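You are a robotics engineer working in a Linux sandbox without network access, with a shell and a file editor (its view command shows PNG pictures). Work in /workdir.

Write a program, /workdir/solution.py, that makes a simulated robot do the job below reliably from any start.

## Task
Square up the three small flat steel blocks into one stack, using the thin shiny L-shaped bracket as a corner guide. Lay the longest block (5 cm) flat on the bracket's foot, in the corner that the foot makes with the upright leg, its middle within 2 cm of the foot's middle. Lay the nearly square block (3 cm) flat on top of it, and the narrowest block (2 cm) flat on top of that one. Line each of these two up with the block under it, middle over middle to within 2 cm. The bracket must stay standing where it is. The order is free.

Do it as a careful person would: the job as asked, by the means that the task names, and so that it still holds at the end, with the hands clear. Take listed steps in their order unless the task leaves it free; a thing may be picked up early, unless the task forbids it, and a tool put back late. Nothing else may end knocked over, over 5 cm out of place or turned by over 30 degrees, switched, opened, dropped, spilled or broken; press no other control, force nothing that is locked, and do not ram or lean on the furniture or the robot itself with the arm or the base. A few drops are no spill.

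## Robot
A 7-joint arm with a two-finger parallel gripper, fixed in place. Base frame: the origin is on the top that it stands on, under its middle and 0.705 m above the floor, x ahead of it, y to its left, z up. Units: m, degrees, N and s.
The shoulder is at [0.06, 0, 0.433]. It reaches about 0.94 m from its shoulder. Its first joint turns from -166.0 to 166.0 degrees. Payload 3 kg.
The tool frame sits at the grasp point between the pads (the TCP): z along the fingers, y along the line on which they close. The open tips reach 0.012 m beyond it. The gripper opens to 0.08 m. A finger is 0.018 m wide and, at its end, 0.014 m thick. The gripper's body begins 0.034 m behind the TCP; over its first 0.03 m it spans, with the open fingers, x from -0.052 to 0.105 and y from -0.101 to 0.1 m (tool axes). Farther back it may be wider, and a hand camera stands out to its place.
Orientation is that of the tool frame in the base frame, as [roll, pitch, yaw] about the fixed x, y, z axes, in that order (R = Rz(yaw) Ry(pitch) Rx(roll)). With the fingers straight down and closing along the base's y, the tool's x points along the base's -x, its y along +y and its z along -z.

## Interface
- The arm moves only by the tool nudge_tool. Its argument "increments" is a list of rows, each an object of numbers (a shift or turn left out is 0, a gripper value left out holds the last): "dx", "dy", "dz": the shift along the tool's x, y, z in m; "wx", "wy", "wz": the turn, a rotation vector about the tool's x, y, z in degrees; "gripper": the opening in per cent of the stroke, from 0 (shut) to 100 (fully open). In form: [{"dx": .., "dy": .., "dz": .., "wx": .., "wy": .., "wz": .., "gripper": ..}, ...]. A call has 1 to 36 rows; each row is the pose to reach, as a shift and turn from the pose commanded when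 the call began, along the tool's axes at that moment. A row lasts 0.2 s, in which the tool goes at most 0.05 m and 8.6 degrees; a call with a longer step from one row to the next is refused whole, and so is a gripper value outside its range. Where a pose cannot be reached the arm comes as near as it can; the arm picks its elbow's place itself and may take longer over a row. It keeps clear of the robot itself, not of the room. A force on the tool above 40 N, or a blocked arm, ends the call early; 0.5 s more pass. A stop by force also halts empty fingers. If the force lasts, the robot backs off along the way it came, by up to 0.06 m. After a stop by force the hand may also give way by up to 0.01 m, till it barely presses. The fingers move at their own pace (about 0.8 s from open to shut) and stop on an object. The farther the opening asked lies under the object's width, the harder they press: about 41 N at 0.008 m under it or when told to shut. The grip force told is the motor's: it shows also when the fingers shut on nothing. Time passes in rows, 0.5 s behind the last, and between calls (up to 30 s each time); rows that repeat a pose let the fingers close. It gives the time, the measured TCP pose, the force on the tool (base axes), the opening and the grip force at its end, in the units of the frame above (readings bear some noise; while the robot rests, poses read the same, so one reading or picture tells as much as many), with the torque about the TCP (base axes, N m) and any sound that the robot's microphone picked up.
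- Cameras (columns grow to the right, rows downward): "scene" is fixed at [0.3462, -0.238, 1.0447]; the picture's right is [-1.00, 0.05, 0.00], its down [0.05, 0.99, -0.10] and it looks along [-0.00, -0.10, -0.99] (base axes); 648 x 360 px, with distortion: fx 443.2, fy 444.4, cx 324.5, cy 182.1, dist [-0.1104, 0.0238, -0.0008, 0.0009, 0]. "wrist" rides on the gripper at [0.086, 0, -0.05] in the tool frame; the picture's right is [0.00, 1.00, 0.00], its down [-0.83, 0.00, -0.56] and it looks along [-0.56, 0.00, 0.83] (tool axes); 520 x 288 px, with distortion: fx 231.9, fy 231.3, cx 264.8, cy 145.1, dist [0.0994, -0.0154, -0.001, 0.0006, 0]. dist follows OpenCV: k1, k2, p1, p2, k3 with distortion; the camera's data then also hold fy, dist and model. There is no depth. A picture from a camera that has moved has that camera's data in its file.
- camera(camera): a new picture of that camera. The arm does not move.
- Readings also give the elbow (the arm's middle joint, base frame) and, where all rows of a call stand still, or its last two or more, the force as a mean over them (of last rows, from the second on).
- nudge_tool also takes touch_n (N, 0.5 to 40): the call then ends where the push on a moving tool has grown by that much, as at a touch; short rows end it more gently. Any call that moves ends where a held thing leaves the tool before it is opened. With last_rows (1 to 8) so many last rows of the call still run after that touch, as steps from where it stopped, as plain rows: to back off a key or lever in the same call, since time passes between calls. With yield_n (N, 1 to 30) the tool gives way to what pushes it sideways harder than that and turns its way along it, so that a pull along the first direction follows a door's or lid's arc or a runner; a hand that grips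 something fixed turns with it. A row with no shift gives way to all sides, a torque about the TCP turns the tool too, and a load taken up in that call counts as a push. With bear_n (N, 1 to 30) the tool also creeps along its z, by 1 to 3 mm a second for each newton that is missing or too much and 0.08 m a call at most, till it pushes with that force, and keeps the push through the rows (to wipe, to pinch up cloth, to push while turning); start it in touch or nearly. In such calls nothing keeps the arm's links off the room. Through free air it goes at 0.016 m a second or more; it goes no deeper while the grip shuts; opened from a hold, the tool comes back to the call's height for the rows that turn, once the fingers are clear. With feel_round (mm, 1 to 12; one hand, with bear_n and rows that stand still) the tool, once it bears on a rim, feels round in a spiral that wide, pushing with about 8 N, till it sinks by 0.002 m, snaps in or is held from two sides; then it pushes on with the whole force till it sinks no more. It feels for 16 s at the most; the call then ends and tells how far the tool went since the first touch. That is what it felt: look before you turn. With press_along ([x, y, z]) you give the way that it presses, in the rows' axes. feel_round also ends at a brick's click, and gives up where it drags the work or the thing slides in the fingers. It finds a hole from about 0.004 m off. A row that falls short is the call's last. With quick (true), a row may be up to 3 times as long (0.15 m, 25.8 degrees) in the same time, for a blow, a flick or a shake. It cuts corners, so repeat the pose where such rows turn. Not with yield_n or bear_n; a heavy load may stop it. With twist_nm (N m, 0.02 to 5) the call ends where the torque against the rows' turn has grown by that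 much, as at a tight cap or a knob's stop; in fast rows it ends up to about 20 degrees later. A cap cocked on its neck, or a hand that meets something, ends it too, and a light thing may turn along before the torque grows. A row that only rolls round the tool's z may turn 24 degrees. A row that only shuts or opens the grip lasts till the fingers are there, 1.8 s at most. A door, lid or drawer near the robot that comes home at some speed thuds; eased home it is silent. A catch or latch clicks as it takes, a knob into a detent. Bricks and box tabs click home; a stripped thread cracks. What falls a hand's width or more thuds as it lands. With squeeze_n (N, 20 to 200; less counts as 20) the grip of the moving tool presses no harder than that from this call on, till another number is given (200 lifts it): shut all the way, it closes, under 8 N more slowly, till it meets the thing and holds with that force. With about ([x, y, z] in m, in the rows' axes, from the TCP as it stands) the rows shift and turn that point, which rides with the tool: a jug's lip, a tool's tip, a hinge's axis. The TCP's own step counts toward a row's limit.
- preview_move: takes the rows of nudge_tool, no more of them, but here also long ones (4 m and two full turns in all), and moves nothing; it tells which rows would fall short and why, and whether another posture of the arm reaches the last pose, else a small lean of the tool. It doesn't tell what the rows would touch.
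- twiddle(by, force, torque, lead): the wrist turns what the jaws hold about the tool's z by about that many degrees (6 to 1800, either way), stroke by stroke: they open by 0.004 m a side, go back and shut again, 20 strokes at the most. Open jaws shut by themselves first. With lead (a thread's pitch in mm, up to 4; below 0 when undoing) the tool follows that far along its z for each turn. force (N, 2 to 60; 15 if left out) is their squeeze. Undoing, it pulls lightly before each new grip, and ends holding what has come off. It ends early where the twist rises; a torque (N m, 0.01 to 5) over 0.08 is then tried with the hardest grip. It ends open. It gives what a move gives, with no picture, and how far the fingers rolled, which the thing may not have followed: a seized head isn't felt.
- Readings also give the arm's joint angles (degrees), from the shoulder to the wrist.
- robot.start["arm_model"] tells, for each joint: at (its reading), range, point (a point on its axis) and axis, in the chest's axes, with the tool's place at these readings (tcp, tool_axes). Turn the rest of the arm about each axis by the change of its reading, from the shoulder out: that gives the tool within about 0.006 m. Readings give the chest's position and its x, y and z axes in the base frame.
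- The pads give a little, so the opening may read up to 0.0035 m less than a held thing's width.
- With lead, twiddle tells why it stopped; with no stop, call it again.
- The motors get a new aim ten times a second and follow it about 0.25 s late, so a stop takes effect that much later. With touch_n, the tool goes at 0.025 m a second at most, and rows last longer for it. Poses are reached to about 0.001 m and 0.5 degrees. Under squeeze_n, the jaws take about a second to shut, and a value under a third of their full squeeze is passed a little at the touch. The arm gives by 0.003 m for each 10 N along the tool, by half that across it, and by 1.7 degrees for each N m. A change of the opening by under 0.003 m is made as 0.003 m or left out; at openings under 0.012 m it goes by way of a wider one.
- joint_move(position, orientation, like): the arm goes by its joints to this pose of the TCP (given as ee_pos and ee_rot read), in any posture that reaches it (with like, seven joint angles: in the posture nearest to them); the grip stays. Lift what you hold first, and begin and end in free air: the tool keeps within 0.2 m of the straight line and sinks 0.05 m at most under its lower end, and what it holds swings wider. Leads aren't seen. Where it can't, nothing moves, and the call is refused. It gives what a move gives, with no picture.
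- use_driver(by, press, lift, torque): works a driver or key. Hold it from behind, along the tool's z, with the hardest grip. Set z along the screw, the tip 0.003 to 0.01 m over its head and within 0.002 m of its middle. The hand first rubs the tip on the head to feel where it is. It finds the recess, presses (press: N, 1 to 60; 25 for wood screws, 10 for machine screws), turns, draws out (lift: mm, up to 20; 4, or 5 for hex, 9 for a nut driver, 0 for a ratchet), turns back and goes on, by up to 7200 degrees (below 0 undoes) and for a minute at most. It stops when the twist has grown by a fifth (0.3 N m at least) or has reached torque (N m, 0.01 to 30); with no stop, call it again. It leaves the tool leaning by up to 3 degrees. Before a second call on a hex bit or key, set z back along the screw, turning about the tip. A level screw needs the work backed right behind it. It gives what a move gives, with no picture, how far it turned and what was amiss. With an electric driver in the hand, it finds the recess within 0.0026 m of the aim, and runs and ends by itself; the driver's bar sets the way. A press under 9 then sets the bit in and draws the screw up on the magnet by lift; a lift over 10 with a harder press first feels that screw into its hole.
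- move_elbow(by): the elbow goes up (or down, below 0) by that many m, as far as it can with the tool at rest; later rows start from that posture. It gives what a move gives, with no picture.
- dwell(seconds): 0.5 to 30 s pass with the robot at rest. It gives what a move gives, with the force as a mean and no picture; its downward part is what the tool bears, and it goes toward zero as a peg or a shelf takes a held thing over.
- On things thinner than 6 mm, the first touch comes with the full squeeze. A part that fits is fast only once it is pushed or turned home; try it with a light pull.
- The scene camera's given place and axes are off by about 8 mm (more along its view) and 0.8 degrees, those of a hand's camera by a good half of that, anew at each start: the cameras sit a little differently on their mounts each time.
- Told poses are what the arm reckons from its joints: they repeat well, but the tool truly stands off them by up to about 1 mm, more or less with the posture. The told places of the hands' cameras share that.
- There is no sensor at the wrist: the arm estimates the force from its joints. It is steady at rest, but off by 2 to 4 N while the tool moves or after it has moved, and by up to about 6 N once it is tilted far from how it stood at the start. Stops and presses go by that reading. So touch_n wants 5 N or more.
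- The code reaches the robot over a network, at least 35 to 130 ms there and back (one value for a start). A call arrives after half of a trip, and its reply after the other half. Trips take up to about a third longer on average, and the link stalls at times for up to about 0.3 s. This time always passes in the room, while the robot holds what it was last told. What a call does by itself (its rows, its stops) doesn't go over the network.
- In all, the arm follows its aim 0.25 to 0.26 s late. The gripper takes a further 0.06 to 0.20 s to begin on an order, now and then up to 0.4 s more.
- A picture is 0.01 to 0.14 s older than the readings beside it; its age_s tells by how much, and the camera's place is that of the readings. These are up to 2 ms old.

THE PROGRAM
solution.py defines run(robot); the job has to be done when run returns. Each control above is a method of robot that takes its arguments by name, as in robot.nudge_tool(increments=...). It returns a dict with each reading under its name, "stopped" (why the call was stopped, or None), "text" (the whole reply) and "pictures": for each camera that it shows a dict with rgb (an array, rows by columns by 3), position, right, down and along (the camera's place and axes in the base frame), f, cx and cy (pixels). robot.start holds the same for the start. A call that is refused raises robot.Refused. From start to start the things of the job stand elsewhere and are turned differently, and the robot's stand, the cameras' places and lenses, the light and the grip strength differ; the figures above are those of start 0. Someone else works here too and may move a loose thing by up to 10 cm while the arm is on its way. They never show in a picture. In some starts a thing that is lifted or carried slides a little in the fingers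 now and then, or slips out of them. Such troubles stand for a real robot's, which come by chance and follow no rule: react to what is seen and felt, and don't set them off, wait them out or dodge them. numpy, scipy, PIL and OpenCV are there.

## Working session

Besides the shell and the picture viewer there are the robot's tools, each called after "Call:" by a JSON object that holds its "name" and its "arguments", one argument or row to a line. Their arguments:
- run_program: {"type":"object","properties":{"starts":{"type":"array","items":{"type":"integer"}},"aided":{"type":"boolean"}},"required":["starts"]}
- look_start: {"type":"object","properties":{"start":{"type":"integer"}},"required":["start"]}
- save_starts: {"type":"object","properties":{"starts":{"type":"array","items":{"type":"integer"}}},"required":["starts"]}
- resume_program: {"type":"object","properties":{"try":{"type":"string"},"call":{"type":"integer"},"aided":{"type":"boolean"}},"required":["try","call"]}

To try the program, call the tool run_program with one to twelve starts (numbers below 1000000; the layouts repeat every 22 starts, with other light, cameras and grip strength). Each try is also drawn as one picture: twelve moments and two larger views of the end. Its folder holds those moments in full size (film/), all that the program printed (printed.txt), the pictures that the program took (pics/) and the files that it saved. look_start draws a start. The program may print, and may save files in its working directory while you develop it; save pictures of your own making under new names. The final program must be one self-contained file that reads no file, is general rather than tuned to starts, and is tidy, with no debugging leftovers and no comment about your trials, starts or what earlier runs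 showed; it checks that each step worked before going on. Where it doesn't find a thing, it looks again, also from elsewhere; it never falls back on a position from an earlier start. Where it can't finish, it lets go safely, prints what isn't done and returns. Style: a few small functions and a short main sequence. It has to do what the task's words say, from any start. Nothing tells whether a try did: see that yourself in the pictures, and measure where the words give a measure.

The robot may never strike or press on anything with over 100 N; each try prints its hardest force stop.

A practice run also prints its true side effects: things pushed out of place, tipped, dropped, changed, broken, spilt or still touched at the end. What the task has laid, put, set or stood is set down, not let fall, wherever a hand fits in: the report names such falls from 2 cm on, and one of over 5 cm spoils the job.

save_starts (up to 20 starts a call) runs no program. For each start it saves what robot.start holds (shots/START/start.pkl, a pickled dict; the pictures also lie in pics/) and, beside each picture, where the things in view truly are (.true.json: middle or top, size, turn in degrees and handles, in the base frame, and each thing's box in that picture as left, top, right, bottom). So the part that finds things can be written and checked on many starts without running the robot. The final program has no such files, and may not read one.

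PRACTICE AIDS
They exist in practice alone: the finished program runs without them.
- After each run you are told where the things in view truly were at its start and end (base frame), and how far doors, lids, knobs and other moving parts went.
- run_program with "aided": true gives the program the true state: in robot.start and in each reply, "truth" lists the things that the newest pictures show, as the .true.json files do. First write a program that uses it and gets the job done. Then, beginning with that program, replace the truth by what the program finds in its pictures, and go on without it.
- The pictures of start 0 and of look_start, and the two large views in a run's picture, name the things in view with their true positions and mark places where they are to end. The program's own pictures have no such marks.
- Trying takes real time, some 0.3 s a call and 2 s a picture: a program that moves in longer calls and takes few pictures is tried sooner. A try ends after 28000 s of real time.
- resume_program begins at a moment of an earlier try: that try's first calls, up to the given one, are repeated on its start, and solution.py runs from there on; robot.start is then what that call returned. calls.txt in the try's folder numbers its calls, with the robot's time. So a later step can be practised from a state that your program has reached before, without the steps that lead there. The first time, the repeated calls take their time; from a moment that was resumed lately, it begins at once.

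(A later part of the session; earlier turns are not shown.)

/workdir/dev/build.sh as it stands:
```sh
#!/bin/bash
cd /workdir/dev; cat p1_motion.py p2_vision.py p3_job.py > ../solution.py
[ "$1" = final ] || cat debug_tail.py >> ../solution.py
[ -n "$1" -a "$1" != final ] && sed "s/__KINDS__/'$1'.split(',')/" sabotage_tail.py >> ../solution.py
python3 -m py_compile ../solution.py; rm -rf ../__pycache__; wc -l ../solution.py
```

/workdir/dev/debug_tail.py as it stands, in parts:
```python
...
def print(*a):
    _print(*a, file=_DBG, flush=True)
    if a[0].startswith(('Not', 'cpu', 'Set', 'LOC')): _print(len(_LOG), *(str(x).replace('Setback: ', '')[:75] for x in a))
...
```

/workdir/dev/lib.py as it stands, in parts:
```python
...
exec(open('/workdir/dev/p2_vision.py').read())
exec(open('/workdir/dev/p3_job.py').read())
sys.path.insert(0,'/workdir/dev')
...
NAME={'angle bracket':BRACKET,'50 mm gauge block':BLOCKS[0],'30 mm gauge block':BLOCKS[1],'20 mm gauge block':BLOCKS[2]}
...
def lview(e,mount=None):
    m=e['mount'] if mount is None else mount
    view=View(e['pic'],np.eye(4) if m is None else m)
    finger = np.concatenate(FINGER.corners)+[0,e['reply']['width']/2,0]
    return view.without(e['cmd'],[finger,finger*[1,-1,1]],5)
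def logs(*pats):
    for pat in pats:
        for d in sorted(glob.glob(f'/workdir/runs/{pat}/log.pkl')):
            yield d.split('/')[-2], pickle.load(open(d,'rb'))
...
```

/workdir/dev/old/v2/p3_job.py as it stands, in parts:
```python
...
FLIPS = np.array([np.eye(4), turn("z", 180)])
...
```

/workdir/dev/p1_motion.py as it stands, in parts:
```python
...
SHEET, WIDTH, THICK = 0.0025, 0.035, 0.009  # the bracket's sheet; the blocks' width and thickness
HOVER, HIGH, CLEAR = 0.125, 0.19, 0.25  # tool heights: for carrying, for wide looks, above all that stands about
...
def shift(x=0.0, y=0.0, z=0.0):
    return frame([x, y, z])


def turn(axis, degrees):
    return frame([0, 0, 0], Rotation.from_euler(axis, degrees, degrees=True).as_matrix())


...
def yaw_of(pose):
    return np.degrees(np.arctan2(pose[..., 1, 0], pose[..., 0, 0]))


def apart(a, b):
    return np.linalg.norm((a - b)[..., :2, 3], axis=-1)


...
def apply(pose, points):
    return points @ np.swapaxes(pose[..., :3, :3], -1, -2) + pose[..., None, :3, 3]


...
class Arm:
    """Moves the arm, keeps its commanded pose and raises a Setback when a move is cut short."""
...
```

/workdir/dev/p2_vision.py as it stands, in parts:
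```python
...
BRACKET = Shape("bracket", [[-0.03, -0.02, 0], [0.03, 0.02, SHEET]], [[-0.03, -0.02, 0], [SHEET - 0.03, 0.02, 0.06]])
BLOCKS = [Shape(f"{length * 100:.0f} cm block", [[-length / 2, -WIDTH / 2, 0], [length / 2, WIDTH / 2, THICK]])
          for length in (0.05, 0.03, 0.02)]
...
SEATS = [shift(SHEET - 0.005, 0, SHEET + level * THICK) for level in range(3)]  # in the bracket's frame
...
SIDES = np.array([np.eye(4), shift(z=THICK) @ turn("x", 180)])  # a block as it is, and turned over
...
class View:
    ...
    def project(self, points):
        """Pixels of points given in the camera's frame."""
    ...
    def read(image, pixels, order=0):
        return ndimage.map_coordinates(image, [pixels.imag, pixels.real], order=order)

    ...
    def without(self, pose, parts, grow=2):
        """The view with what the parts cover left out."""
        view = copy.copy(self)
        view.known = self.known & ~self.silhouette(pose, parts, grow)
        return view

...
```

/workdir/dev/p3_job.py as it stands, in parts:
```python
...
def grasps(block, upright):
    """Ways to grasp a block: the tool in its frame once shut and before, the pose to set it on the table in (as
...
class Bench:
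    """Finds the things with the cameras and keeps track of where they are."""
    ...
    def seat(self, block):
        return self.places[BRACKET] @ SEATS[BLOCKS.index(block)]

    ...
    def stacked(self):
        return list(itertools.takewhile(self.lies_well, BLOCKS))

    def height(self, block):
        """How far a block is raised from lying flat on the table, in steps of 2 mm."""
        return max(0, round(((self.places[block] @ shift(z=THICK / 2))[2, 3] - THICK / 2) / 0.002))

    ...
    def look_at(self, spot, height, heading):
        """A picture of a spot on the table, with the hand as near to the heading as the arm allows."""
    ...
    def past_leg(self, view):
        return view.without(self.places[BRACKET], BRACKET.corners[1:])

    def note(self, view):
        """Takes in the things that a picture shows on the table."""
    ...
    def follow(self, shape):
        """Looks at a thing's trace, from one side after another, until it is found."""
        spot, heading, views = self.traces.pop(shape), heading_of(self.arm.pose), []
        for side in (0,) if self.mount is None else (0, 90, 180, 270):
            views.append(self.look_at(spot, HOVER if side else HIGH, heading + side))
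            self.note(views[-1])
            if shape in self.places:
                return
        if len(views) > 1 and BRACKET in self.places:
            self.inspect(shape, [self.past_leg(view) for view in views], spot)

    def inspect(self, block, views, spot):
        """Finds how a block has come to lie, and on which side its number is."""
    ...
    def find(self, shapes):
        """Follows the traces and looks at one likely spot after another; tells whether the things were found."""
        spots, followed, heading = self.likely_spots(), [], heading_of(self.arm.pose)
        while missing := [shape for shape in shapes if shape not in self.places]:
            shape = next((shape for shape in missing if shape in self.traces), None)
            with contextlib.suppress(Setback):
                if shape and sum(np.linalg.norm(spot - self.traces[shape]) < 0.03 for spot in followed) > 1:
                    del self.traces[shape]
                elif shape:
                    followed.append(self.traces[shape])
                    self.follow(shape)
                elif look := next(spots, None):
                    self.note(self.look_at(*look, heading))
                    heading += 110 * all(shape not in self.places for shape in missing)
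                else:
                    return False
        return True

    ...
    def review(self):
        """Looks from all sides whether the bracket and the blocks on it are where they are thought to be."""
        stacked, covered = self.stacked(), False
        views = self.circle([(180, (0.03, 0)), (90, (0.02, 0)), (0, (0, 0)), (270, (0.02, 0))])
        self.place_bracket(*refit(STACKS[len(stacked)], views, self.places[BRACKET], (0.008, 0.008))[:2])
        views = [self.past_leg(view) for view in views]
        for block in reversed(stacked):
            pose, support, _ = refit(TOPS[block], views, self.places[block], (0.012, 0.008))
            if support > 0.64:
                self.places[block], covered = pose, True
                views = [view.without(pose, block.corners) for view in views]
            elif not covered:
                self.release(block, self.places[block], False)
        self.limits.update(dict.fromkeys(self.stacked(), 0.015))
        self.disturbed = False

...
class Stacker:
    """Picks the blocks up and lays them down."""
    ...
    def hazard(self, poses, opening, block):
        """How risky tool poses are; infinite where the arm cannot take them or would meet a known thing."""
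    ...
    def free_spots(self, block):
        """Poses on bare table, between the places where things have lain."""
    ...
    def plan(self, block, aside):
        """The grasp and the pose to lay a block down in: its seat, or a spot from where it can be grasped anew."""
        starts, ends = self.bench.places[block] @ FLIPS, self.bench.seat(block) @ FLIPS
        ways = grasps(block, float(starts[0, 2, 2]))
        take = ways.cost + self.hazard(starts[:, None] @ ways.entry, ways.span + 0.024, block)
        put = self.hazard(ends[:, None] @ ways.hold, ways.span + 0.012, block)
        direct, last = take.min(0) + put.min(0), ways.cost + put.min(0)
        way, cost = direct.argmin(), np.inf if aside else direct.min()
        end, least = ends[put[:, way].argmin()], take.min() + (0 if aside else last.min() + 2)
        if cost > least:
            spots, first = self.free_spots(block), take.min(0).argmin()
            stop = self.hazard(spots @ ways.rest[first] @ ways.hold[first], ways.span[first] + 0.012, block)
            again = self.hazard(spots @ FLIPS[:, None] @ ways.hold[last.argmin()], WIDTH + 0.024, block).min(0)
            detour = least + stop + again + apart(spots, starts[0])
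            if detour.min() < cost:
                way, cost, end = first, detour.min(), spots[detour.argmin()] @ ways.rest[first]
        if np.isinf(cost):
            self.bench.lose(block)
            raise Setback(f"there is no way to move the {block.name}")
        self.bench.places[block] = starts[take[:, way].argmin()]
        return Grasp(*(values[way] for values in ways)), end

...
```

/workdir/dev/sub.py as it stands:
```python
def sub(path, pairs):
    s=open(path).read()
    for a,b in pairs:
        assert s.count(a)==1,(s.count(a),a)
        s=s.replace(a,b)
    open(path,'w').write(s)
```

Call:
{"name": "run_program", "arguments": {
  "starts": [43,46,49,51],
  "aided": true
}}

```text
start 43: the program ran to its end; ended at 622 s after 351 calls; force stops 0; side effects: gauge block was dropped, not set down; picture: runs/018_start43/film.png
truly, at the start (base frame, m): 50 mm gauge block middle [0.768, -0.023, 0.005], turned -96.0 degrees; angle bracket middle [0.616, 0.006, 0.03], turned 18.0 degrees; 30 mm gauge block middle [0.607, 0.073, 0.005], turned -27.0 degrees; 20 mm gauge block middle [0.32, -0.066, 0.005], turned 0.0 degrees; turntable switch middle [0.786, 0.208, 0.039], slid to 0.0 (shut 0.0, open 0.018)
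truly, at the end (base frame, m): 50 mm gauge block middle [0.615, 0.005, 0.007], turned 20.0 degrees; angle bracket middle [0.616, 0.004, 0.03], turned 19.0 degrees; 30 mm gauge block middle [0.614, 0.003, 0.016], turned 19.0 degrees; 20 mm gauge block middle [0.614, 0.003, 0.025], turned 19.0 degrees; turntable switch middle [0.786, 0.208, 0.039], slid to 0.0 (shut 0.0, open 0.018); scanning turntable middle [0.72, 0.315, 0.015], turned 0.0 degrees; turntable plate middle [0.72, 0.33, 0.037], turned to 0.0 degrees (shut 0.0, open 360.0); primed door hinge half middle [0.91, 0.22, 0.029], turned 20.0 degrees
truly, parts that move: turntable switch slides from 0 (shut) to 18 (open) mm: 0 at the start, 0 to 0 on the way, 0 at the end; turntable plate turns from 0 (shut) to 360 (open) degrees: 0 at the start, 0 to 0 on the way, 0 at the end; scanner power key slides from 0 (shut) to 2 (open) mm: -0 at the start, -0 to -0 on the way, -0 at the end; lens shutter slides from 0 (shut) to 34 (open) mm: 0 at the start, 0 to 0 on the way, 0 at the end
10 Set harness 0.011 0.113
10 harness seat
18 LOCATE 5 cm block [0.6204 0.0089 0.0020] yaw 19.8 tilt 1 support 0.84
18 LOCATED up 1.00 [1.24, 0.0]
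28 the 3 cm block is not where it was
31 harness other
39 LOCATE 3 cm block [0.3093 -0.0749 0.0093] yaw 50.5 tilt 2 support 0.78
39 LOCATED up 1.00 [1.63, 0.0]
49 Set harness 0.03 0.069
49 harness seat
57 LOCATE 2 cm block [0.6708 0.0222 0.0000] yaw 21.7 tilt 0 support 0.93
57 LOCATED up -1.00 [0.0, -1.66]
67 LOCATE 2 cm block [0.7198 -0.0005 0.0000] yaw 30.2 tilt 0 support 0.92
67 LOCATED up -1.00 [0.0, -1.66]
77 LOCATE 2 cm block [0.7202 -0.0070 0.0170] yaw 1.1 tilt 90 support 0.87
77 LOCATED up 0.00 [0.29, -0.29]
87 LOCATE 2 cm block [0.7198 -0.0004 0.0000] yaw 0.8 tilt 0 support 0.91
87 LOCATED up 1.00 [1.66, 0.0]
94 cpu 36.061735142

start 46: the program ran to its end; ended at 249 s after 147 calls; force stops 0; side effects: none; picture: runs/018_start46/film.png
truly, at the start (base frame, m): 50 mm gauge block middle [0.823, -0.013, 0.005], turned 30.0 degrees; angle bracket middle [0.53, -0.078, 0.03], turned 121.0 degrees; 30 mm gauge block middle [0.315, 0.074, 0.005], turned 121.0 degrees; 20 mm gauge block middle [0.714, -0.048, 0.005], turned 84.0 degrees; lens shutter middle [0.476, 0.307, 0.037], slid to 0.0 (shut 0.0, open 0.034); scanner power key middle [0.311, 0.198, 0.07], slid to -0.0 (shut 0.0, open 0.002); scanner scan key middle [0.311, 0.238, 0.07], slid to -0.0 (shut 0.0, open 0.002); red scanner panel middle [0.351, 0.32, 0.05], turned 0.0 degrees; battery latch middle [0.306, 0.405, 0.106], turned to 0.0 degrees (shut 0.0, open 90.0); battery pack middle [0.306, 0.425, 0.084], turned 0.0 degrees; turntable plate middle [0.82, 0.33, 0.037], turned to 0.0 degrees (shut 0.0, open 360.0); scanning turntable middle [0.82, 0.315, 0.015], turned 0.0 degrees; turntable switch middle [0.886, 0.208, 0.039], slid to 0.0 (shut 0.0, open 0.018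); bright steel bracket middle [0.65, 0.56, 0.02], turned 0.0 degrees
truly, at the end (base frame, m): 50 mm gauge block middle [0.312, 0.089, 0.014], turned 140.0 degrees; angle bracket middle [0.53, -0.078, 0.03], turned 121.0 degrees; 30 mm gauge block middle [0.315, 0.074, 0.005], turned 121.0 degrees; 20 mm gauge block middle [0.714, -0.048, 0.005], turned 84.0 degrees; turntable plate middle [0.82, 0.33, 0.037], turned to 0.0 degrees (shut 0.0, open 360.0); scanning turntable middle [0.82, 0.315, 0.015], turned 0.0 degrees; primed door hinge half middle [1.01, 0.22, 0.029], turned 20.0 degrees; lens shutter middle [0.476, 0.307, 0.037], slid to 0.0 (shut 0.0, open 0.034); cast bearing flange middle [1.02, 0.36, 0.025], turned 0.0 degrees; red scanner panel middle [0.351, 0.32, 0.05], turned 0.0 degrees
truly, parts that move: lens shutter slides from 0 (shut) to 34 (open) mm: 0 at the start, 0 to 0 on the way, 0 at the end; scanner power key slides from 0 (shut) to 2 (open) mm: -0 at the start, -0 to -0 on the way, -0 at the end; scanner scan key slides from 0 (shut) to 2 (open) mm: -0 at the start, -0 to -0 on the way, -0 at the end; battery latch turns from 0 (shut) to 90 (open) degrees: 0 at the start, 0 to 0 on the way, 0 at the end; turntable plate turns from 0 (shut) to 360 (open) degrees: 0 at the start, 0 to 0 on the way, 0 at the end; turntable switch slides from 0 (shut) to 18 (open) mm: 0 at the start, 0 to 0 on the way, 0 at the end
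11 harness other
29 LOCATE 5 cm block [0.7855 -0.1512 0.0161] yaw -0.1 tilt 79 support 0.49
33 LOCATE 5 cm block [0.9302 0.2213 0.0147] yaw 90.9 tilt 86 support 0.40
46 Not done: the 5 cm block is not on the stack.
46 Not done: the 3 cm block is not on the stack.
46 Not done: the 2 cm block is not on the stack.
46 cpu 20.337449915

start 49: the program ran to its end; ended at 1436 s after 782 calls; force stops 0; side effects: none; picture: runs/018_start49/film.png
truly, at the start (base frame, m): 50 mm gauge block middle [0.777, -0.116, 0.005], turned -164.0 degrees; angle bracket middle [0.771, 0.111, 0.03], turned 110.0 degrees; 30 mm gauge block middle [0.655, 0.109, 0.005], turned 72.0 degrees; 20 mm gauge block middle [0.415, -0.057, 0.005], turned 8.0 degrees; lens shutter middle [0.426, 0.307, 0.037], slid to 0.0 (shut 0.0, open 0.034); red scanner panel middle [0.301, 0.32, 0.05], turned 0.0 degrees; scanner scan key middle [0.261, 0.238, 0.07], slid to -0.0 (shut 0.0, open 0.002); scanner power key middle [0.261, 0.198, 0.07], slid to -0.0 (shut 0.0, open 0.002); bright steel bracket middle [0.6, 0.56, 0.02], turned 0.0 degrees; turntable plate middle [0.77, 0.33, 0.037], turned to 0.0 degrees (shut 0.0, open 360.0); scanning turntable middle [0.77, 0.315, 0.015], turned 0.0 degrees; calibration block middle [0.47, 0.67, 0.045], turned 8.0 degrees
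truly, at the end (base frame, m): 50 mm gauge block middle [0.774, 0.11, 0.007], turned 113.0 degrees; angle bracket middle [0.773, 0.112, 0.03], turned 113.0 degrees; 30 mm gauge block middle [0.775, 0.109, 0.016], turned -67.0 degrees; 20 mm gauge block middle [0.774, 0.109, 0.025], turned 113.0 degrees; turntable switch middle [0.836, 0.208, 0.039], slid to 0.0 (shut 0.0, open 0.018); turntable plate middle [0.77, 0.33, 0.037], turned to 0.0 degrees (shut 0.0, open 360.0); scanning turntable middle [0.77, 0.315, 0.015], turned 0.0 degrees; primed door hinge half middle [0.96, 0.22, 0.029], turned 20.0 degrees; cast bearing flange middle [0.97, 0.36, 0.025], turned 0.0 degrees; lab beaker middle [0.85, 0.52, 0.048], turned 0.0 degrees; lens shutter middle [0.426, 0.307, 0.037], slid to 0.0 (shut 0.0, open 0.034); door latch housing middle [0.988, 0.498, 0.026], turned -15.0 degrees; microfibre cloth middle [1.177, 0.248, 0.003], its own corners [[1.077, 0.145, 0.003], [1.274, 0.146, 0.003], [1.274, 0.344, 0.003], [1.077, 0.343, 0.004]], 100% lying open
truly, parts that move: lens shutter slides from 0 (shut) to 34 (open) mm: 0 at the start, 0 to 0 on the way, 0 at the end; scanner scan key slides from 0 (shut) to 2 (open) mm: -0 at the start, -0 to -0 on the way, -0 at the end; scanner power key slides from 0 (shut) to 2 (open) mm: -0 at the start, -0 to -0 on the way, -0 at the end; turntable plate turns from 0 (shut) to 360 (open) degrees: 0 at the start, 0 to 0 on the way, 0 at the end; turntable switch slides from 0 (shut) to 18 (open) mm: 0 at the start, 0 to 0 on the way, 0 at the end; matting spray trigger turns from 0 (shut) to 20 (open) degrees: -0 at the start, -0 to -0 on the way, -0 at the end; battery latch turns from 0 (shut) to 90 (open) degrees: 0 at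 the start, 0 to 0 on the way, 0 at the end
10 the 5 cm block is not where it was
13 Set harness 0.017 0.083
13 harness seat
21 LOCATE 5 cm block [0.7652 0.1243 0.0026] yaw -69.1 tilt 1 support 0.87
21 LOCATED up 1.00 [1.64, 0.0]
38 Set harness 0.007 0.091
38 harness seat
46 LOCATE 5 cm block [0.7704 0.1107 0.0082] yaw -67.7 tilt 8 support 0.65
46 LOCATED up -0.99 [0.0, -0.85]
50 LOCATE 3 cm block [0.7612 0.1194 0.0019] yaw 17.6 tilt 2 support 0.51
65 LOCATE 3 cm block [0.7611 0.2134 0.0260] yaw 83.2 tilt 8 support 0.39
74 LOCATE 3 cm block [0.2983 0.1742 0.0054] yaw 92.1 tilt 14 support 0.34
89 LOCATE 5 cm block [0.7438 0.0530 0.0000] yaw 30.0 tilt 0 support 0.92
89 LOCATED up 1.00 [1.63, 0.0]
100 LOCATE 3 cm block [0.6917 0.0293 0.0000] yaw 25.5 tilt 0 support 0.93
100 LOCATED up -1.00 [0.0, -1.35]
110 LOCATE 3 cm block [0.6773 -0.0057 0.0146] yaw -9.8 tilt 90 support 0.85
110 LOCATED up 0.00 [0.42, -0.37]
120 LOCATE 3 cm block [0.6797 0.0011 0.0000] yaw -89.0 tilt 0 support 0.92
120 LOCATED up 1.00 [1.64, 0.0]
130 Set harness 0.028 0.058
130 harness seat
138 LOCATE 2 cm block [0.7545 0.1604 0.0000] yaw -64.6 tilt 0 support 0.79
138 LOCATED up -1.00 [0.0, -1.64]
148 LOCATE 2 cm block [0.7204 0.0361 0.0000] yaw -83.3 tilt 0 support 0.89
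148 LOCATED up -1.00 [0.0, -1.36]
158 LOCATE 2 cm block [0.7200 0.0425 0.0169] yaw 1.4 tilt 90 support 0.84
158 LOCATED up -0.01 [0.28, -0.4]
168 LOCATE 2 cm block [0.7181 0.0031 0.0169] yaw 28.1 tilt 90 support 0.81
168 LOCATED up -0.00 [0.3, -0.32]
178 LOCATE 2 cm block [0.7184 0.0017 0.0165] yaw 29.2 tilt 90 support 0.80
178 LOCATED up -0.01 [0.3, -0.22]
188 LOCATE 2 cm block [0.7188 0.0024 0.0168] yaw 29.8 tilt 89 support 0.83
188 LOCATED up -0.01 [0.3, -0.32]
198 LOCATE 2 cm block [0.7221 -0.0053 0.0167] yaw 27.7 tilt 90 support 0.83
198 LOCATED up 0.00 [0.31, -0.24]
208 LOCATE 2 cm block [0.7193 -0.0005 0.0000] yaw 27.4 tilt 0 support 0.90
208 LOCATED up 1.00 [1.65, 0.0]
215 cpu 90.91722685399999

start 51: the program ran to its end; ended at 449 s after 265 calls; force stops 0; side effects: none; picture: runs/018_start51/film.png
truly, at the start (base frame, m): 50 mm gauge block middle [0.776, -0.069, 0.005], turned 31.0 degrees; angle bracket middle [0.656, 0.117, 0.03], turned 33.0 degrees; 30 mm gauge block middle [0.296, 0.01, 0.005], turned 117.0 degrees; 20 mm gauge block middle [0.417, -0.096, 0.005], turned -76.0 degrees
truly, at the end (base frame, m): 50 mm gauge block middle [0.653, 0.116, 0.007], turned 32.0 degrees; angle bracket middle [0.655, 0.116, 0.03], turned 32.0 degrees; 30 mm gauge block middle [0.652, 0.115, 0.016], turned -148.0 degrees; 20 mm gauge block middle [0.652, 0.115, 0.025], turned -148.0 degrees; turntable switch middle [0.786, 0.208, 0.039], slid to 0.0 (shut 0.0, open 0.018); scanning turntable middle [0.72, 0.315, 0.015], turned 0.0 degrees; turntable plate middle [0.72, 0.33, 0.037], turned to 0.0 degrees (shut 0.0, open 360.0); primed door hinge half middle [0.91, 0.22, 0.029], turned 20.0 degrees; cast bearing flange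 middle [0.92, 0.36, 0.025], turned 0.0 degrees; lens shutter middle [0.376, 0.307, 0.037], slid to 0.0 (shut 0.0, open 0.034)
truly, parts that move: scanner power key slides from 0 (shut) to 2 (open) mm: -0 at the start, -0 to -0 on the way, -0 at the end; scanner scan key slides from 0 (shut) to 2 (open) mm: -0 at the start, -0 to -0 on the way, -0 at the end; lens shutter slides from 0 (shut) to 34 (open) mm: 0 at the start, 0 to 0 on the way, 0 at the end; battery latch turns from 0 (shut) to 90 (open) degrees: 0 at the start, 0 to 0 on the way, 0 at the end; turntable switch slides from 0 (shut) to 18 (open) mm: 0 at the start, 0 to 0 on the way, 0 at the end; turntable plate turns from 0 (shut) to 360 (open) degrees: 0 at the start, 0 to 0 on the way, 0 at the end
12 harness other
20 LOCATE 5 cm block [0.2889 0.0128 0.0085] yaw 21.0 tilt 3 support 0.80
20 LOCATED up 1.00 [1.53, 0.0]
30 the 5 cm block does not sit well in the fingers
45 harness other
53 LOCATE 3 cm block [0.4316 -0.1214 0.0000] yaw -59.8 tilt 0 support 0.83
53 LOCATED up 1.00 [1.67, 0.0]
68 cpu 25.982298993
```

```bash
cd /workdir/runs/018_start46 && sed -n '/harness other/,$p' debug.txt | cut -c1-200 | head -44
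```

```text
Setback: harness other
  pic 11 t=74.9 at [ 0.532 -0.081  0.125] h -59 lean 0 ['look_at', 'circle', 'review']
  pic 12 t=78.1 at [ 0.492 -0.078  0.125] h -149 lean 0 ['look_at', 'circle', 'review']
  pic 13 t=81.3 at [ 0.514 -0.05   0.125] h 121 lean 0 ['look_at', 'circle', 'review']
  pic 14 t=88.2 at [ 0.549 -0.044  0.125] h 31 lean 0 ['look_at', 'circle', 'review']
     refit stack n=4 support 0.89 moved [-0.1  0.2  0. ] -0.0
REVIEW 0 []
  pic 15 t=90.8 at [0.387 0.121 0.19 ] h 31 lean 0 ['look_at', 'follow', 'find']
     seen [('5 cm block', '[0.3067 0.0865 0.0000] yaw -41.3', '0.69 1.00', False), ('5 cm block', '[-0.1528 0.3036 0.0000] yaw -6.7', '0.64 0.81', False)]
  pic 16 t=96.8 at [0.328 0.071 0.125] h 121 lean 20 ['look_at', 'follow', 'find']
     seen [('5 cm block', '[0.3133 0.0875 0.0000] yaw -40.8', '0.69 1.00', False)]
  pic 17 t=111.2 at [0.405 0.059 0.25 ] h 31 lean 0 ['look_at', 'find', 'survey']
     seen [('5 cm block', '[0.3071 0.0878 0.0000] yaw -38.5', '0.69 1.00', False)]
  pic 18 t=119.1 at [0.802 0.324 0.25 ] h 161 lean -15 ['look_at', 'find', 'survey']
     seen [('2 cm block', '[0.9802 0.2128 0.0000] yaw 19.6', '0.58 1.00', False)]
  pic 19 t=125.6 at [ 0.505 -0.193  0.19 ] h -109 lean 0 ['look_at', 'find', 'survey']
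     seen [('5 cm block', '[0.3046 0.1041 0.0000] yaw -41.0', '0.66 1.00', False), ('2 cm block', '[0.3165 0.0707 0.0000] yaw -59.9', '0.53 1.00', False), ('2 cm block', '[0.8164 -0.2017 0.0000] yaw -
  pic 20 t=129.5 at [0.303 0.101 0.19 ] h -109 lean 20 ['look_at', 'follow', 'find']
     seen [('5 cm block', '[0.3139 0.0903 0.0000] yaw -39.6', '0.73 1.00', False)]
  pic 21 t=133.6 at [0.336 0.093 0.125] h -19 lean 0 ['look_at', 'follow', 'find']
     seen [('5 cm block', '[0.3037 0.0916 0.0000] yaw -39.9', '0.67 1.00', False)]
  pic 22 t=136.0 at [0.315 0.135 0.125] h 71 lean 0 ['look_at', 'follow', 'find']
     seen [('5 cm block', '[0.3104 0.0824 0.0000] yaw -39.2', '0.72 1.00', False)]
  pic 23 t=140.8 at [0.794 0.01  0.19 ] h 1 lean 20 ['look_at', 'find', 'survey']
     seen [('2 cm block', '[0.7146 -0.0484 0.0000] yaw 84.8', '0.89 1.00', False), ('5 cm block', '[0.9111 0.1702 0.0000] yaw 7.3', '0.45 0.81', False), ('5 cm block', '[0.6796 0.2991 0.0000] yaw 83.7
  pic 24 t=148.8 at [0.632 0.082 0.19 ] h 111 lean 0 ['look_at', 'find', 'survey']
     seen [('2 cm block', '[0.7145 -0.0475 0.0000] yaw -91.6', '0.86 1.00', False), ('5 cm block', '[0.8324 -0.1539 0.0000] yaw -0.3', '0.69 0.96', False), ('5 cm block', '[0.7797 -0.1535 0.0000] yaw 
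  pic 25 t=151.3 at [ 0.805 -0.082  0.19 ] h 111 lean 0 ['look_at', 'follow', 'find']
     seen [('2 cm block', '[0.7151 -0.0475 0.0000] yaw 83.6', '0.92 0.83', False)]
  pic 26 t=154.7 at [ 0.801 -0.166  0.125] h -159 lean 0 ['look_at', 'follow', 'find']
     seen [('2 cm block', '[0.7134 -0.0476 0.0000] yaw 84.1', '0.90 1.00', False), ('5 cm block', '[0.8873 0.2079 0.0000] yaw -0.5', '0.64 0.55', False)]
  pic 27 t=157.6 at [ 0.828 -0.142  0.125] h -69 lean 20 ['look_at', 'follow', 'find']
     seen [('5 cm block', '[0.9786 -0.1624 0.0000] yaw 11.4', '0.56 1.00', False), ('5 cm block', '[0.7268 -0.1557 0.0000] yaw -14.8', '0.51 0.88', False), ('2 cm block', '[0.9950 -0.1871 0.0000] yaw 
  pic 28 t=162.7 at [ 0.821 -0.159  0.125] h 21 lean 20 ['look_at', 'follow', 'find']
LOCATE 5 cm block [0.7855 -0.1512 0.0161] yaw -0.1 tilt 79 support 0.49
  pic 29 t=167.5 at [0.891 0.209 0.19 ] h 21 lean 20 ['look_at', 'follow', 'find']
     seen [('5 cm block', '[1.0146 0.2337 0.0000] yaw 18.6', '0.60 0.85', False), ('2 cm block', '[0.9831 0.2112 0.0000] yaw 17.6', '0.60 1.00', False)]
  pic 30 t=174.5 at [0.818 0.246 0.125] h 151 lean -15 ['look_at', 'follow', 'find']
     seen [('5 cm block', '[1.1694 -0.1616 0.0000] yaw 85.7', '0.71 0.70', False), ('2 cm block', '[0.9787 0.2117 0.0000] yaw 12.8', '0.45 1.00', False)]
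  pic 31 t=177.3 at [0.813 0.179 0.125] h -159 lean -15 ['look_at', 'follow', 'find']
     seen [('5 cm block', '[0.7883 0.1735 0.0000] yaw 7.2', '0.42 0.98', False)]
  pic 32 t=180.1 at [0.862 0.133 0.125] h -109 lean -15 ['look_at', 'follow', 'find']
LOCATE 5 cm block [0.9302 0.2213 0.0147] yaw 90.9 tilt 86 support 0.40
  pic 33 t=185.9 at [ 0.602 -0.171  0.19 ] h -139 lean 0 ['look_at', 'find', 'survey']
```

```bash
cd /workdir/runs/018_start49 && grep "PLAN\|LOCATE\|STOP\|Setb\|REVIEW" debug.txt | cut -c1-200 | sed -n '7,60p'
```

```text
LOCATED up 1.00 [1.64, 0.0]
PLAN 5 cm block from [0.7652 0.1243 0.0026] yaw -69.1 to [0.7200 -0.0000 0.0000] yaw 30.0 aside False span 0.035 lean 10 offset [0.01 0.  ] cost 0.55
REVIEW 0 []
PLAN 5 cm block from [0.7199 -0.0007 0.0000] yaw 30.0 to [0.7711 0.1074 0.0025] yaw -69.7 aside False span 0.035 lean 10 offset [-0.01  0.  ] cost 0.55
REVIEW 1 [array([ 0.7, -0.5,  0. ])]
PLAN 3 cm block from [0.6542 0.1084 0.0000] yaw 72.0 to [0.7709 0.1077 0.0115] yaw -69.5 aside False span 0.035 lean 20 offset [0. 0.] cost 1.50
Setback: harness seat
REVIEW 0 []
LOCATE 5 cm block [0.7704 0.1107 0.0082] yaw -67.7 tilt 8 support 0.65
LOCATED up -0.99 [0.0, -0.85]
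LOCATE 3 cm block [0.7612 0.1194 0.0019] yaw 17.6 tilt 2 support 0.51
LOCATE 3 cm block [0.7611 0.2134 0.0260] yaw 83.2 tilt 8 support 0.39
LOCATE 3 cm block [0.2983 0.1742 0.0054] yaw 92.1 tilt 14 support 0.34
PLAN 5 cm block from [0.7710 0.1096 0.0171] yaw -67.7 to [0.7161 0.0378 0.0257] yaw -150.0 aside False span 0.035 lean -50 offset [ 0. -0.] cost 2.25
REVIEW 0 []
LOCATE 5 cm block [0.7438 0.0530 0.0000] yaw 30.0 tilt 0 support 0.92
LOCATED up 1.00 [1.63, 0.0]
PLAN 5 cm block from [0.7438 0.0530 0.0000] yaw 30.0 to [0.7734 0.1089 0.0025] yaw -67.1 aside False span 0.035 lean 20 offset [0. 0.] cost 0.00
REVIEW 1 [array([ 0.7, -0.7,  0. ])]
LOCATE 3 cm block [0.6917 0.0293 0.0000] yaw 25.5 tilt 0 support 0.93
LOCATED up -1.00 [0.0, -1.35]
PLAN 3 cm block from [0.6917 0.0293 0.0090] yaw -154.5 to [0.6778 -0.0039 0.0157] yaw 60.0 aside False span 0.035 lean 30 offset [ 0.006 -0.   ] cost 4.06
REVIEW 1 [array([ 1. , -0.4,  0. ])]
LOCATE 3 cm block [0.6773 -0.0057 0.0146] yaw -9.8 tilt 90 support 0.85
LOCATED up 0.00 [0.42, -0.37]
PLAN 3 cm block from [0.6773 -0.0057 0.0146] yaw 170.2 to [0.6800 -0.0015 0.0051] yaw -90.0 aside False span 0.035 lean -50 offset [0. 0.] cost 2.95
REVIEW 1 [array([1.1, 0.1, 0. ])]
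LOCATE 3 cm block [0.6797 0.0011 0.0000] yaw -89.0 tilt 0 support 0.92
LOCATED up 1.00 [1.64, 0.0]
PLAN 3 cm block from [0.6797 0.0011 0.0000] yaw 91.0 to [0.7736 0.1084 0.0115] yaw -67.2 aside False span 0.035 lean 20 offset [0. 0.] cost 0.00
REVIEW 2 [array([0.8, 0.3, 0. ]), array([-0.1,  0.3,  0. ])]
PLAN 2 cm block from [0.4136 -0.0576 0.0000] yaw -171.4 to [0.7738 0.1087 0.0205] yaw -67.3 aside False span 0.035 lean 10 offset [0. 0.] cost 0.25
Setback: harness seat
REVIEW 2 [array([ 0.8, -0.7,  0. ]), array([-0.1, -0.3,  0. ])]
LOCATE 2 cm block [0.7545 0.1604 0.0000] yaw -64.6 tilt 0 support 0.79
LOCATED up -1.00 [0.0, -1.64]
PLAN 2 cm block from [0.7545 0.1604 0.0090] yaw 115.4 to [0.7200 0.0400 0.0090] yaw 90.0 aside False span 0.035 lean -20 offset [ 0.004 -0.   ] cost 21.80
REVIEW 2 [array([0.8, 0.2, 0. ]), array([-0.2,  0. ,  0. ])]
LOCATE 2 cm block [0.7204 0.0361 0.0000] yaw -83.3 tilt 0 support 0.89
LOCATED up -1.00 [0.0, -1.36]
PLAN 2 cm block from [0.7204 0.0361 0.0090] yaw 96.7 to [0.7200 0.0355 0.0182] yaw -0.0 aside False span 0.020 lean 30 offset [ 0.    -0.007] cost 5.06
REVIEW 2 [array([ 1.1, -0.2,  0. ]), array([ 0.3, -0.4,  0. ])]
LOCATE 2 cm block [0.7200 0.0425 0.0169] yaw 1.4 tilt 90 support 0.84
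LOCATED up -0.01 [0.28, -0.4]
PLAN 2 cm block from [0.7202 0.0335 0.0169] yaw 1.4 to [0.7222 -0.0039 0.0182] yaw 30.0 aside False span 0.020 lean 40 offset [ 0. -0.] cost 13.26
REVIEW 2 [array([0.7, 0.3, 0. ]), array([0. , 0.2, 0. ])]
LOCATE 2 cm block [0.7181 0.0031 0.0169] yaw 28.1 tilt 90 support 0.81
LOCATED up -0.00 [0.3, -0.32]
PLAN 2 cm block from [0.7223 -0.0049 0.0169] yaw 28.1 to [0.7222 -0.0039 0.0182] yaw 30.0 aside False span 0.020 lean 40 offset [ 0.    -0.007] cost 13.56
REVIEW 2 [array([0.9, 0.3, 0. ]), array([0.3, 0.2, 0. ])]
LOCATE 2 cm block [0.7184 0.0017 0.0165] yaw 29.2 tilt 90 support 0.80
LOCATED up -0.01 [0.3, -0.22]
PLAN 2 cm block from [0.7228 -0.0062 0.0166] yaw 29.2 to [0.7222 -0.0039 0.0182] yaw 30.0 aside False span 0.020 lean 50 offset [ 0. -0.] cost 13.95
REVIEW 2 [array([0.7, 0.4, 0. ]), array([-0. ,  0.3,  0. ])]
```

```bash
cd /workdir/dev && cat mont.py && sed -n '/0.007 0.091/,/LOCATE 3 cm/p' ../runs/018_start49/debug.txt | cut -c1-180 && cat > t31.py <<'E'
exec(open('/workdir/dev/lib.py').read())
name,L=next(logs(sys.argv[1])); ims=[]
for i in map(int,sys.argv[2:]):
    e=L[i]; v=lview(e); c=v.project(apply(np.linalg.inv(v.pose),e['places']['bracket'][None,:3,3]+[0,0,.015]))[0]
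    im=cv2.getRectSubPix(v.rgb,(160,130),(c.real,c.imag)); ims.append(cv2.resize(im,None,fx=2,fy=2,interpolation=cv2.INTER_CUBIC))
    print(i,[(t['name'][:2],t['centre'],t['yaw']) for t in e['truth'] if t['name'] in NAME]) if i==int(sys.argv[2]) else None
cv2.imwrite('/tmp/m.png',np.vstack([np.hstack(ims[k:k+4]) for k in range(0,len(ims),4)])[...,::-1])
E
python3 t31.py 018_start49 38 39 40 41 42 43 44 45
```

```text
import sys,cv2,numpy as np
def mont(ims,out,cols=3,scale=1):
    ims=[cv2.resize(i,None,fx=scale,fy=scale,interpolation=cv2.INTER_CUBIC if scale>1 else cv2.INTER_AREA) if scale!=1 else i.copy() for i in ims]
    h=max(i.shape[0] for i in ims); w=max(i.shape[1] for i in ims)
    rows=(len(ims)+cols-1)//cols
    M=np.zeros((rows*h,cols*w,3),np.uint8)
    for k,i in enumerate(ims):
        if i.ndim==2: i=cv2.cvtColor(i,cv2.COLOR_GRAY2BGR)
        cv2.putText(i,str(k),(3,14),0,.5,(0,255,255),1)
        M[k//cols*h:k//cols*h+i.shape[0],k%cols*w:k%cols*w+i.shape[1]]=i
    cv2.imwrite(out,M)
if __name__=='__main__':
    mont([cv2.imread(f) for f in sys.argv[4:]],sys.argv[1],int(sys.argv[2]),float(sys.argv[3]))
Set harness 0.007 0.091
Setback: harness seat
  pic 38 t=252.9 at [0.771 0.107 0.125] h -69 lean 0 ['look_at', 'circle', 'review']
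  pic 39 t=256.0 at [0.732 0.117 0.125] h -159 lean 0 ['look_at', 'circle', 'review']
  pic 40 t=259.1 at [0.759 0.141 0.125] h 111 lean 0 ['look_at', 'circle', 'review']
  pic 41 t=266.4 at [0.794 0.14  0.125] h 21 lean 0 ['look_at', 'circle', 'review']
     refit stack n=4 support 0.76 moved [-0.3  0.   0. ] -0.1
     refit top face n=4 support 0.63 moved [-1.6 -0.8  0. ] -1.0
REVIEW 0 []
  pic 42 t=268.5 at [0.844 0.136 0.19 ] h 21 lean 0 ['look_at', 'follow', 'find']
     seen [('5 cm block', '[0.8513 0.2087 0.0000] yaw 0.0', '0.47 1.00', False), ('5 cm block', '[0.8917 0.1774 0.0000] yaw 9.2', '0.50 0.72', False)]
  pic 43 t=276.1 at [0.76  0.14  0.125] h 111 lean 0 ['look_at', 'follow', 'find']
     seen [('2 cm block', '[0.8780 0.2021 0.0000] yaw -92.5', '0.50 1.00', False), ('5 cm block', '[0.9368 0.2076 0.0000] yaw -70.0', '0.49 0.53', False)]
  pic 44 t=279.3 at [0.74  0.097 0.125] h -159 lean 0 ['look_at', 'follow', 'find']
  pic 45 t=282.6 at [0.783 0.077 0.125] h -69 lean 0 ['look_at', 'follow', 'find']
     seen [('2 cm block', '[0.8628 0.2047 0.0000] yaw 93.5', '0.49 1.00', False), ('2 cm block', '[0.9311 0.2089 0.0000] yaw 21.7', '0.49 1.00', False), ('2 cm block', '[0.4183 0.1
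LOCATE 5 cm block [0.7704 0.1107 0.0082] yaw -67.7 tilt 8 support 0.65
LOCATED up -0.99 [0.0, -0.85]
  pic 46 t=284.7 at [0.795 0.042 0.19 ] h -69 lean 0 ['look_at', 'follow', 'find']
     seen [('2 cm block', '[0.9316 0.2099 0.0000] yaw 20.0', '0.47 1.00', False), ('5 cm block', '[0.8557 0.2020 0.0000] yaw -1.1', '0.42 1.00', False)]
  pic 47 t=287.8 at [0.8   0.126 0.125] h 21 lean 0 ['look_at', 'follow', 'find']
  pic 48 t=295.3 at [0.757 0.146 0.125] h 111 lean 0 ['look_at', 'follow', 'find']
     seen [('2 cm block', '[0.8785 0.2011 0.0000] yaw -91.0', '0.51 1.00', False), ('2 cm block', '[0.9361 0.2124 0.0000] yaw 20.4', '0.42 0.55', False)]
  pic 49 t=298.5 at [0.737 0.103 0.125] h -159 lean 0 ['look_at', 'follow', 'find']
LOCATE 3 cm block [0.7612 0.1194 0.0019] yaw 17.6 tilt 2 support 0.51
38 [('50', [0.772, 0.109, 0.007], -70.0), ('an', [0.771, 0.111, 0.03], 110.0), ('30', [0.767, 0.119, 0.016], -71.0), ('20', [0.415, -0.057, 0.005], 8.0)]
```

View /tmp/m.png

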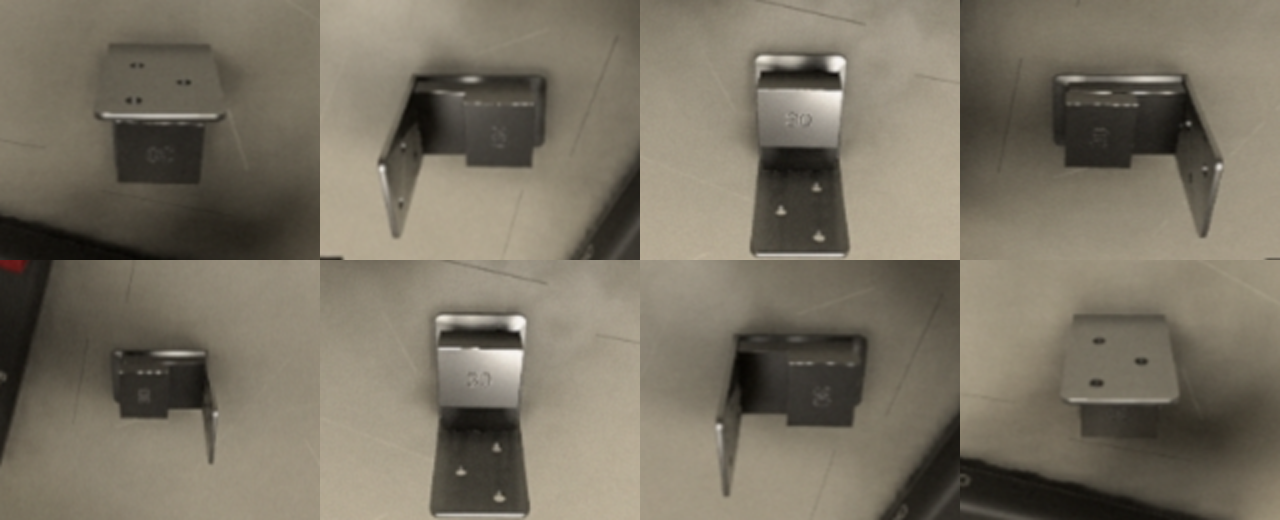

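```bash
cd /workdir/runs/018_start46 && head -3 calls.txt | cut -c1-200; awk '$0 ~ /refus|Refus|short|stopp/' calls.txt | cut -c1-260 | head; grep -n " 9[0-9]\.[0-9]\| 10[0-9]\.[0-9]\| 13[3-9]\.[0-9]" calls.txt | cut -c1-240
```

```text
1 0.8 s nudge_tool
2 0.9 s camera
3 4.5 s joint_move
57:57 90.8 s joint_move
58:58 90.9 s camera
59:59 96.8 s joint_move
60:60 96.9 s camera
61:61 100.1 s joint_move
62:62 102.0 s joint_move
63:63 102.2 s camera
64:64 108.5 s joint_move
77:77 133.6 s joint_move
78:78 133.7 s camera
79:79 136.0 s joint_move
80:80 136.2 s camera
81:81 138.5 s joint_move
```

```bash
cd /workdir/dev && python3 - <<'E'
from sub import sub
sub('p3_job.py', [
("""            views.append(self.look_at(spot, HOVER if side else HIGH, heading + side))
            self.note(views[-1])
""", """            with contextlib.suppress(Setback):
                views.append(self.look_at(spot, HOVER if side else HIGH, heading + side))
                self.note(views[-1])
"""),
("""        views = [self.past_leg(view) for view in views]
        for block in reversed(stacked):
""", """        views = [self.past_leg(view) for view in views]
        for block in BLOCKS[len(stacked):]:
            if block not in self.places and block in self.tumbled and self.near_bracket(self.traces.get(block)):
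                self.inspect(block, views, self.traces[block])
            if block in self.places and self.height(block) > 0:
                views, covered = [view.without(self.places[block], block.corners) for view in views], True
        for block in reversed(stacked):
"""),
("""            spots, first = self.free_spots(block), take.min(0).argmin()
            stop = self.hazard(spots @ ways.rest[first] @ ways.hold[first], ways.span[first] + 0.012, block)
            again = self.hazard(spots @ FLIPS[:, None] @ ways.hold[last.argmin()], WIDTH + 0.024, block).min(0)
""", """            spots, first = self.free_spots(block), take.min(0).argmin()
            stop = self.hazard(spots @ ways.rest[first] @ ways.hold[first], ways.span[first] + 0.012, block)
            anew = (ways.rest[first] if ways.rest[first, 2, 2] < 0.3 else np.eye(4)) @ FLIPS[:, None] @ ways.hold
            steep, numbered = anew[..., 2, 2].min(0) < -0.7, ways.hold[:, 2, 2] < 0
            second = np.argmin(np.minimum(last, ways.cost + 50) - 100 * steep - 20 * numbered)
            again = self.hazard(spots @ anew[:, second, None], ways.span[second] + 0.024, block).min(0)
"""),
])
sub('p3_job.py', [("block in self.tumbled and self.near_bracket(self.traces.get(block)):", "block in self.tumbled and np.hypot(*(self.traces.get(block, 9) - spot)) < 0.08:"),
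("        stacked, covered = self.stacked(), False\n", "        stacked, spot, covered = self.stacked(), self.places[BRACKET][:2, 3], False\n")])
E
cat > t32.py <<'E'
# chain of planned moves for tumbled blocks till they are seated
exec(open('/workdir/dev/lib.py').read())
class FakeRobot: pass
r=FakeRobot(); r.start=pickle.load(open('/workdir/shots/5/start.pkl','rb')); arm=Arm(r); b=Bench(arm); s=Stacker(arm,b)
clutter=lambda views,pts: np.zeros(pts.shape[:-1])
br=shift(.771,.111)@turn('z',110)
b.table+=[np.array(p) for p in [(.771,.111),(.777,-.116),(.655,.109),(.415,-.057)]]
k_=int(sys.argv[1]); blk=BLOCKS[k_]; L=blk.boxes[0,1,0]
base={BRACKET:br,**{BLOCKS[i]:br@SEATS[i] for i in range(k_)}}
st={'down':SIDES[1],'edge':shift(0,THICK/2,WIDTH/2)@turn('x',90),'end':shift(-THICK/2,0,L)@turn('y',90)}
for x in map(float,sys.argv[2:]):
  for k,rest in st.items():
    out=[]
    for yaw_ in range(0,360,60):
        b.places=dict(base); b.places[blk]=shift(x,0.0)@turn('z',yaw_)@rest; o=''
        for n in range(6):
            try: g,end=s.plan(blk,False)
            except Setback: o+='X'; break
            if apart(end,b.seat(blk))<.001: o+='!'; break
            z=end[2,2]; o+='F' if z>.3 else 'D' if z<-.7 else 'S'
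            b.places[blk]=shift(*end[:2,3])@turn('z',yaw_of(end)) if z>.3 else end
        out.append(f'{o:6}')
    print(x,k,*out)
E
python3 t32.py 2 0.35 0.72 & python3 t32.py 0 0.82 ; wait
```

```text
0.82 down X      X      X      X      X      X     
0.82 edge F!     F!     X      F!     F!     F!    
0.82 end X      X      F!     F!     !      F!    
0.35 down X      X      X      X      X      X     
0.35 edge F!     F!     F!     F!     X      X     
0.35 end !      F!     F!     X      F!     !     
0.72 down X      X      X      X      X      X     
0.72 edge F!     F!     F!     F!     F!     F!    
0.72 end X      F!     X      !      !      !     
```

```bash
cd /workdir/dev && cat > /tmp/d.py <<'E'
src=open('/workdir/dev/t32.py').read().split('for x in map')[0]
exec(src)
b.places=dict(base); b.places[blk]=shift(.72,0)@SIDES[1]
ways=grasps(blk,-1.); starts=b.places[blk]@FLIPS; ends=b.seat(blk)@FLIPS
take=ways.cost+s.hazard(starts[:,None]@ways.entry,ways.span+.024,blk); put=s.hazard(ends[:,None]@ways.hold,ways.span+.012,blk); last=ways.cost+put.min(0)
first=take.min(0).argmin(); print(ways.rest[first],ways.cost[first])
anew = (ways.rest[first] if ways.rest[first, 2, 2] < 0.3 else np.eye(4)) @ FLIPS[:, None] @ ways.hold
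steep, numbered = anew[..., 2, 2].min(0) < -0.7, ways.hold[:, 2, 2] < 0
second = np.argmin(np.minimum(last, ways.cost + 50) - 100 * steep - 20 * numbered)
print(ways.hold[second],anew[:,second],last[second],ways.cost[second],steep[second])
spots=s.free_spots(blk); print(s.hazard(spots@ways.rest[first]@ways.hold[first],ways.span[first]+.012,blk).min(), s.hazard(spots@anew[:,second,None],ways.span[second]+.024,blk).min())
E
python3 /tmp/d.py 2
```

```text
[[ 0.   -0.09  1.   -0.  ]
 [-1.   -0.    0.   -0.  ]
 [ 0.   -1.   -0.09  0.02]
 [ 0.    0.    0.    1.  ]] 5.0625
[[ 0.    1.    0.    0.  ]
 [ 0.64 -0.    0.77  0.  ]
 [ 0.77  0.   -0.64  0.02]
 [ 0.    0.    0.    1.  ]] [[[ 0.71  0.   -0.71  0.01]
  [-0.   -1.   -0.    0.  ]
  [-0.71  0.   -0.71  0.02]
  [ 0.    0.    0.    1.  ]]

 [[ 0.82 -0.   -0.57  0.01]
  [ 0.    1.    0.    0.  ]
  [ 0.57 -0.    0.82  0.02]
  [ 0.    0.    0.    1.  ]]] inf 3.25 True
2.449293598294705e-15 inf
```

```bash
cd /workdir/dev && python3 - <<'E'
from sub import sub
sub('p3_job.py', [
("""            stop = self.hazard(spots @ ways.rest[first] @ ways.hold[first], ways.span[first] + 0.012, block)
            anew = (ways.rest[first] if ways.rest[first, 2, 2] < 0.3 else np.eye(4)) @ FLIPS[:, None] @ ways.hold
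            steep, numbered = anew[..., 2, 2].min(0) < -0.7, ways.hold[:, 2, 2] < 0
            second = np.argmin(np.minimum(last, ways.cost + 50) - 100 * steep - 20 * numbered)
            again = self.hazard(spots @ anew[:, second, None], ways.span[second] + 0.024, block).min(0)
            detour = least + stop + again + apart(spots, starts[0])
""", """            tool, flat = ways.rest[first] @ ways.hold[first], ways.rest[first, 2, 2] > 0.3
            anew = FLIPS @ ways.hold[last.argmin()] if flat else FLIPS[1:] @ tool  # on edge: from the far side
            again = self.hazard(spots @ anew[:, None], WIDTH + 0.024, block).min(0).clip(0, 30)
            detour = least + self.hazard(spots @ tool, ways.span[first] + 0.012, block) + again + apart(spots, starts[0])
"""),
])
E
python3 t32.py 2 0.35 0.72 & python3 t32.py 0 0.82 ; wait
```

```text
0.82 down SF!    SF!    SF!    SF!    SF!    SF!   
0.82 edge F!     F!     SF!    F!     F!     F!    
0.82 end SF!    SF!    F!     F!     !      F!    
0.35 down SF!    SF!    SF!    SF!    SF!    SF!   
0.35 edge F!     F!     F!     F!     SF!    SF!   
0.35 end !      F!     F!     SF!    F!     !     
0.72 down SF!    SF!    SF!    SF!    SF!    SF!   
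0.72 edge F!     F!     F!     F!     F!     F!    
0.72 end SF!    F!     SF!    !      !      !     
```

```bash
cd /workdir/dev && ./build.sh seat,seat,other
```

```text
1039 ../solution.py
```

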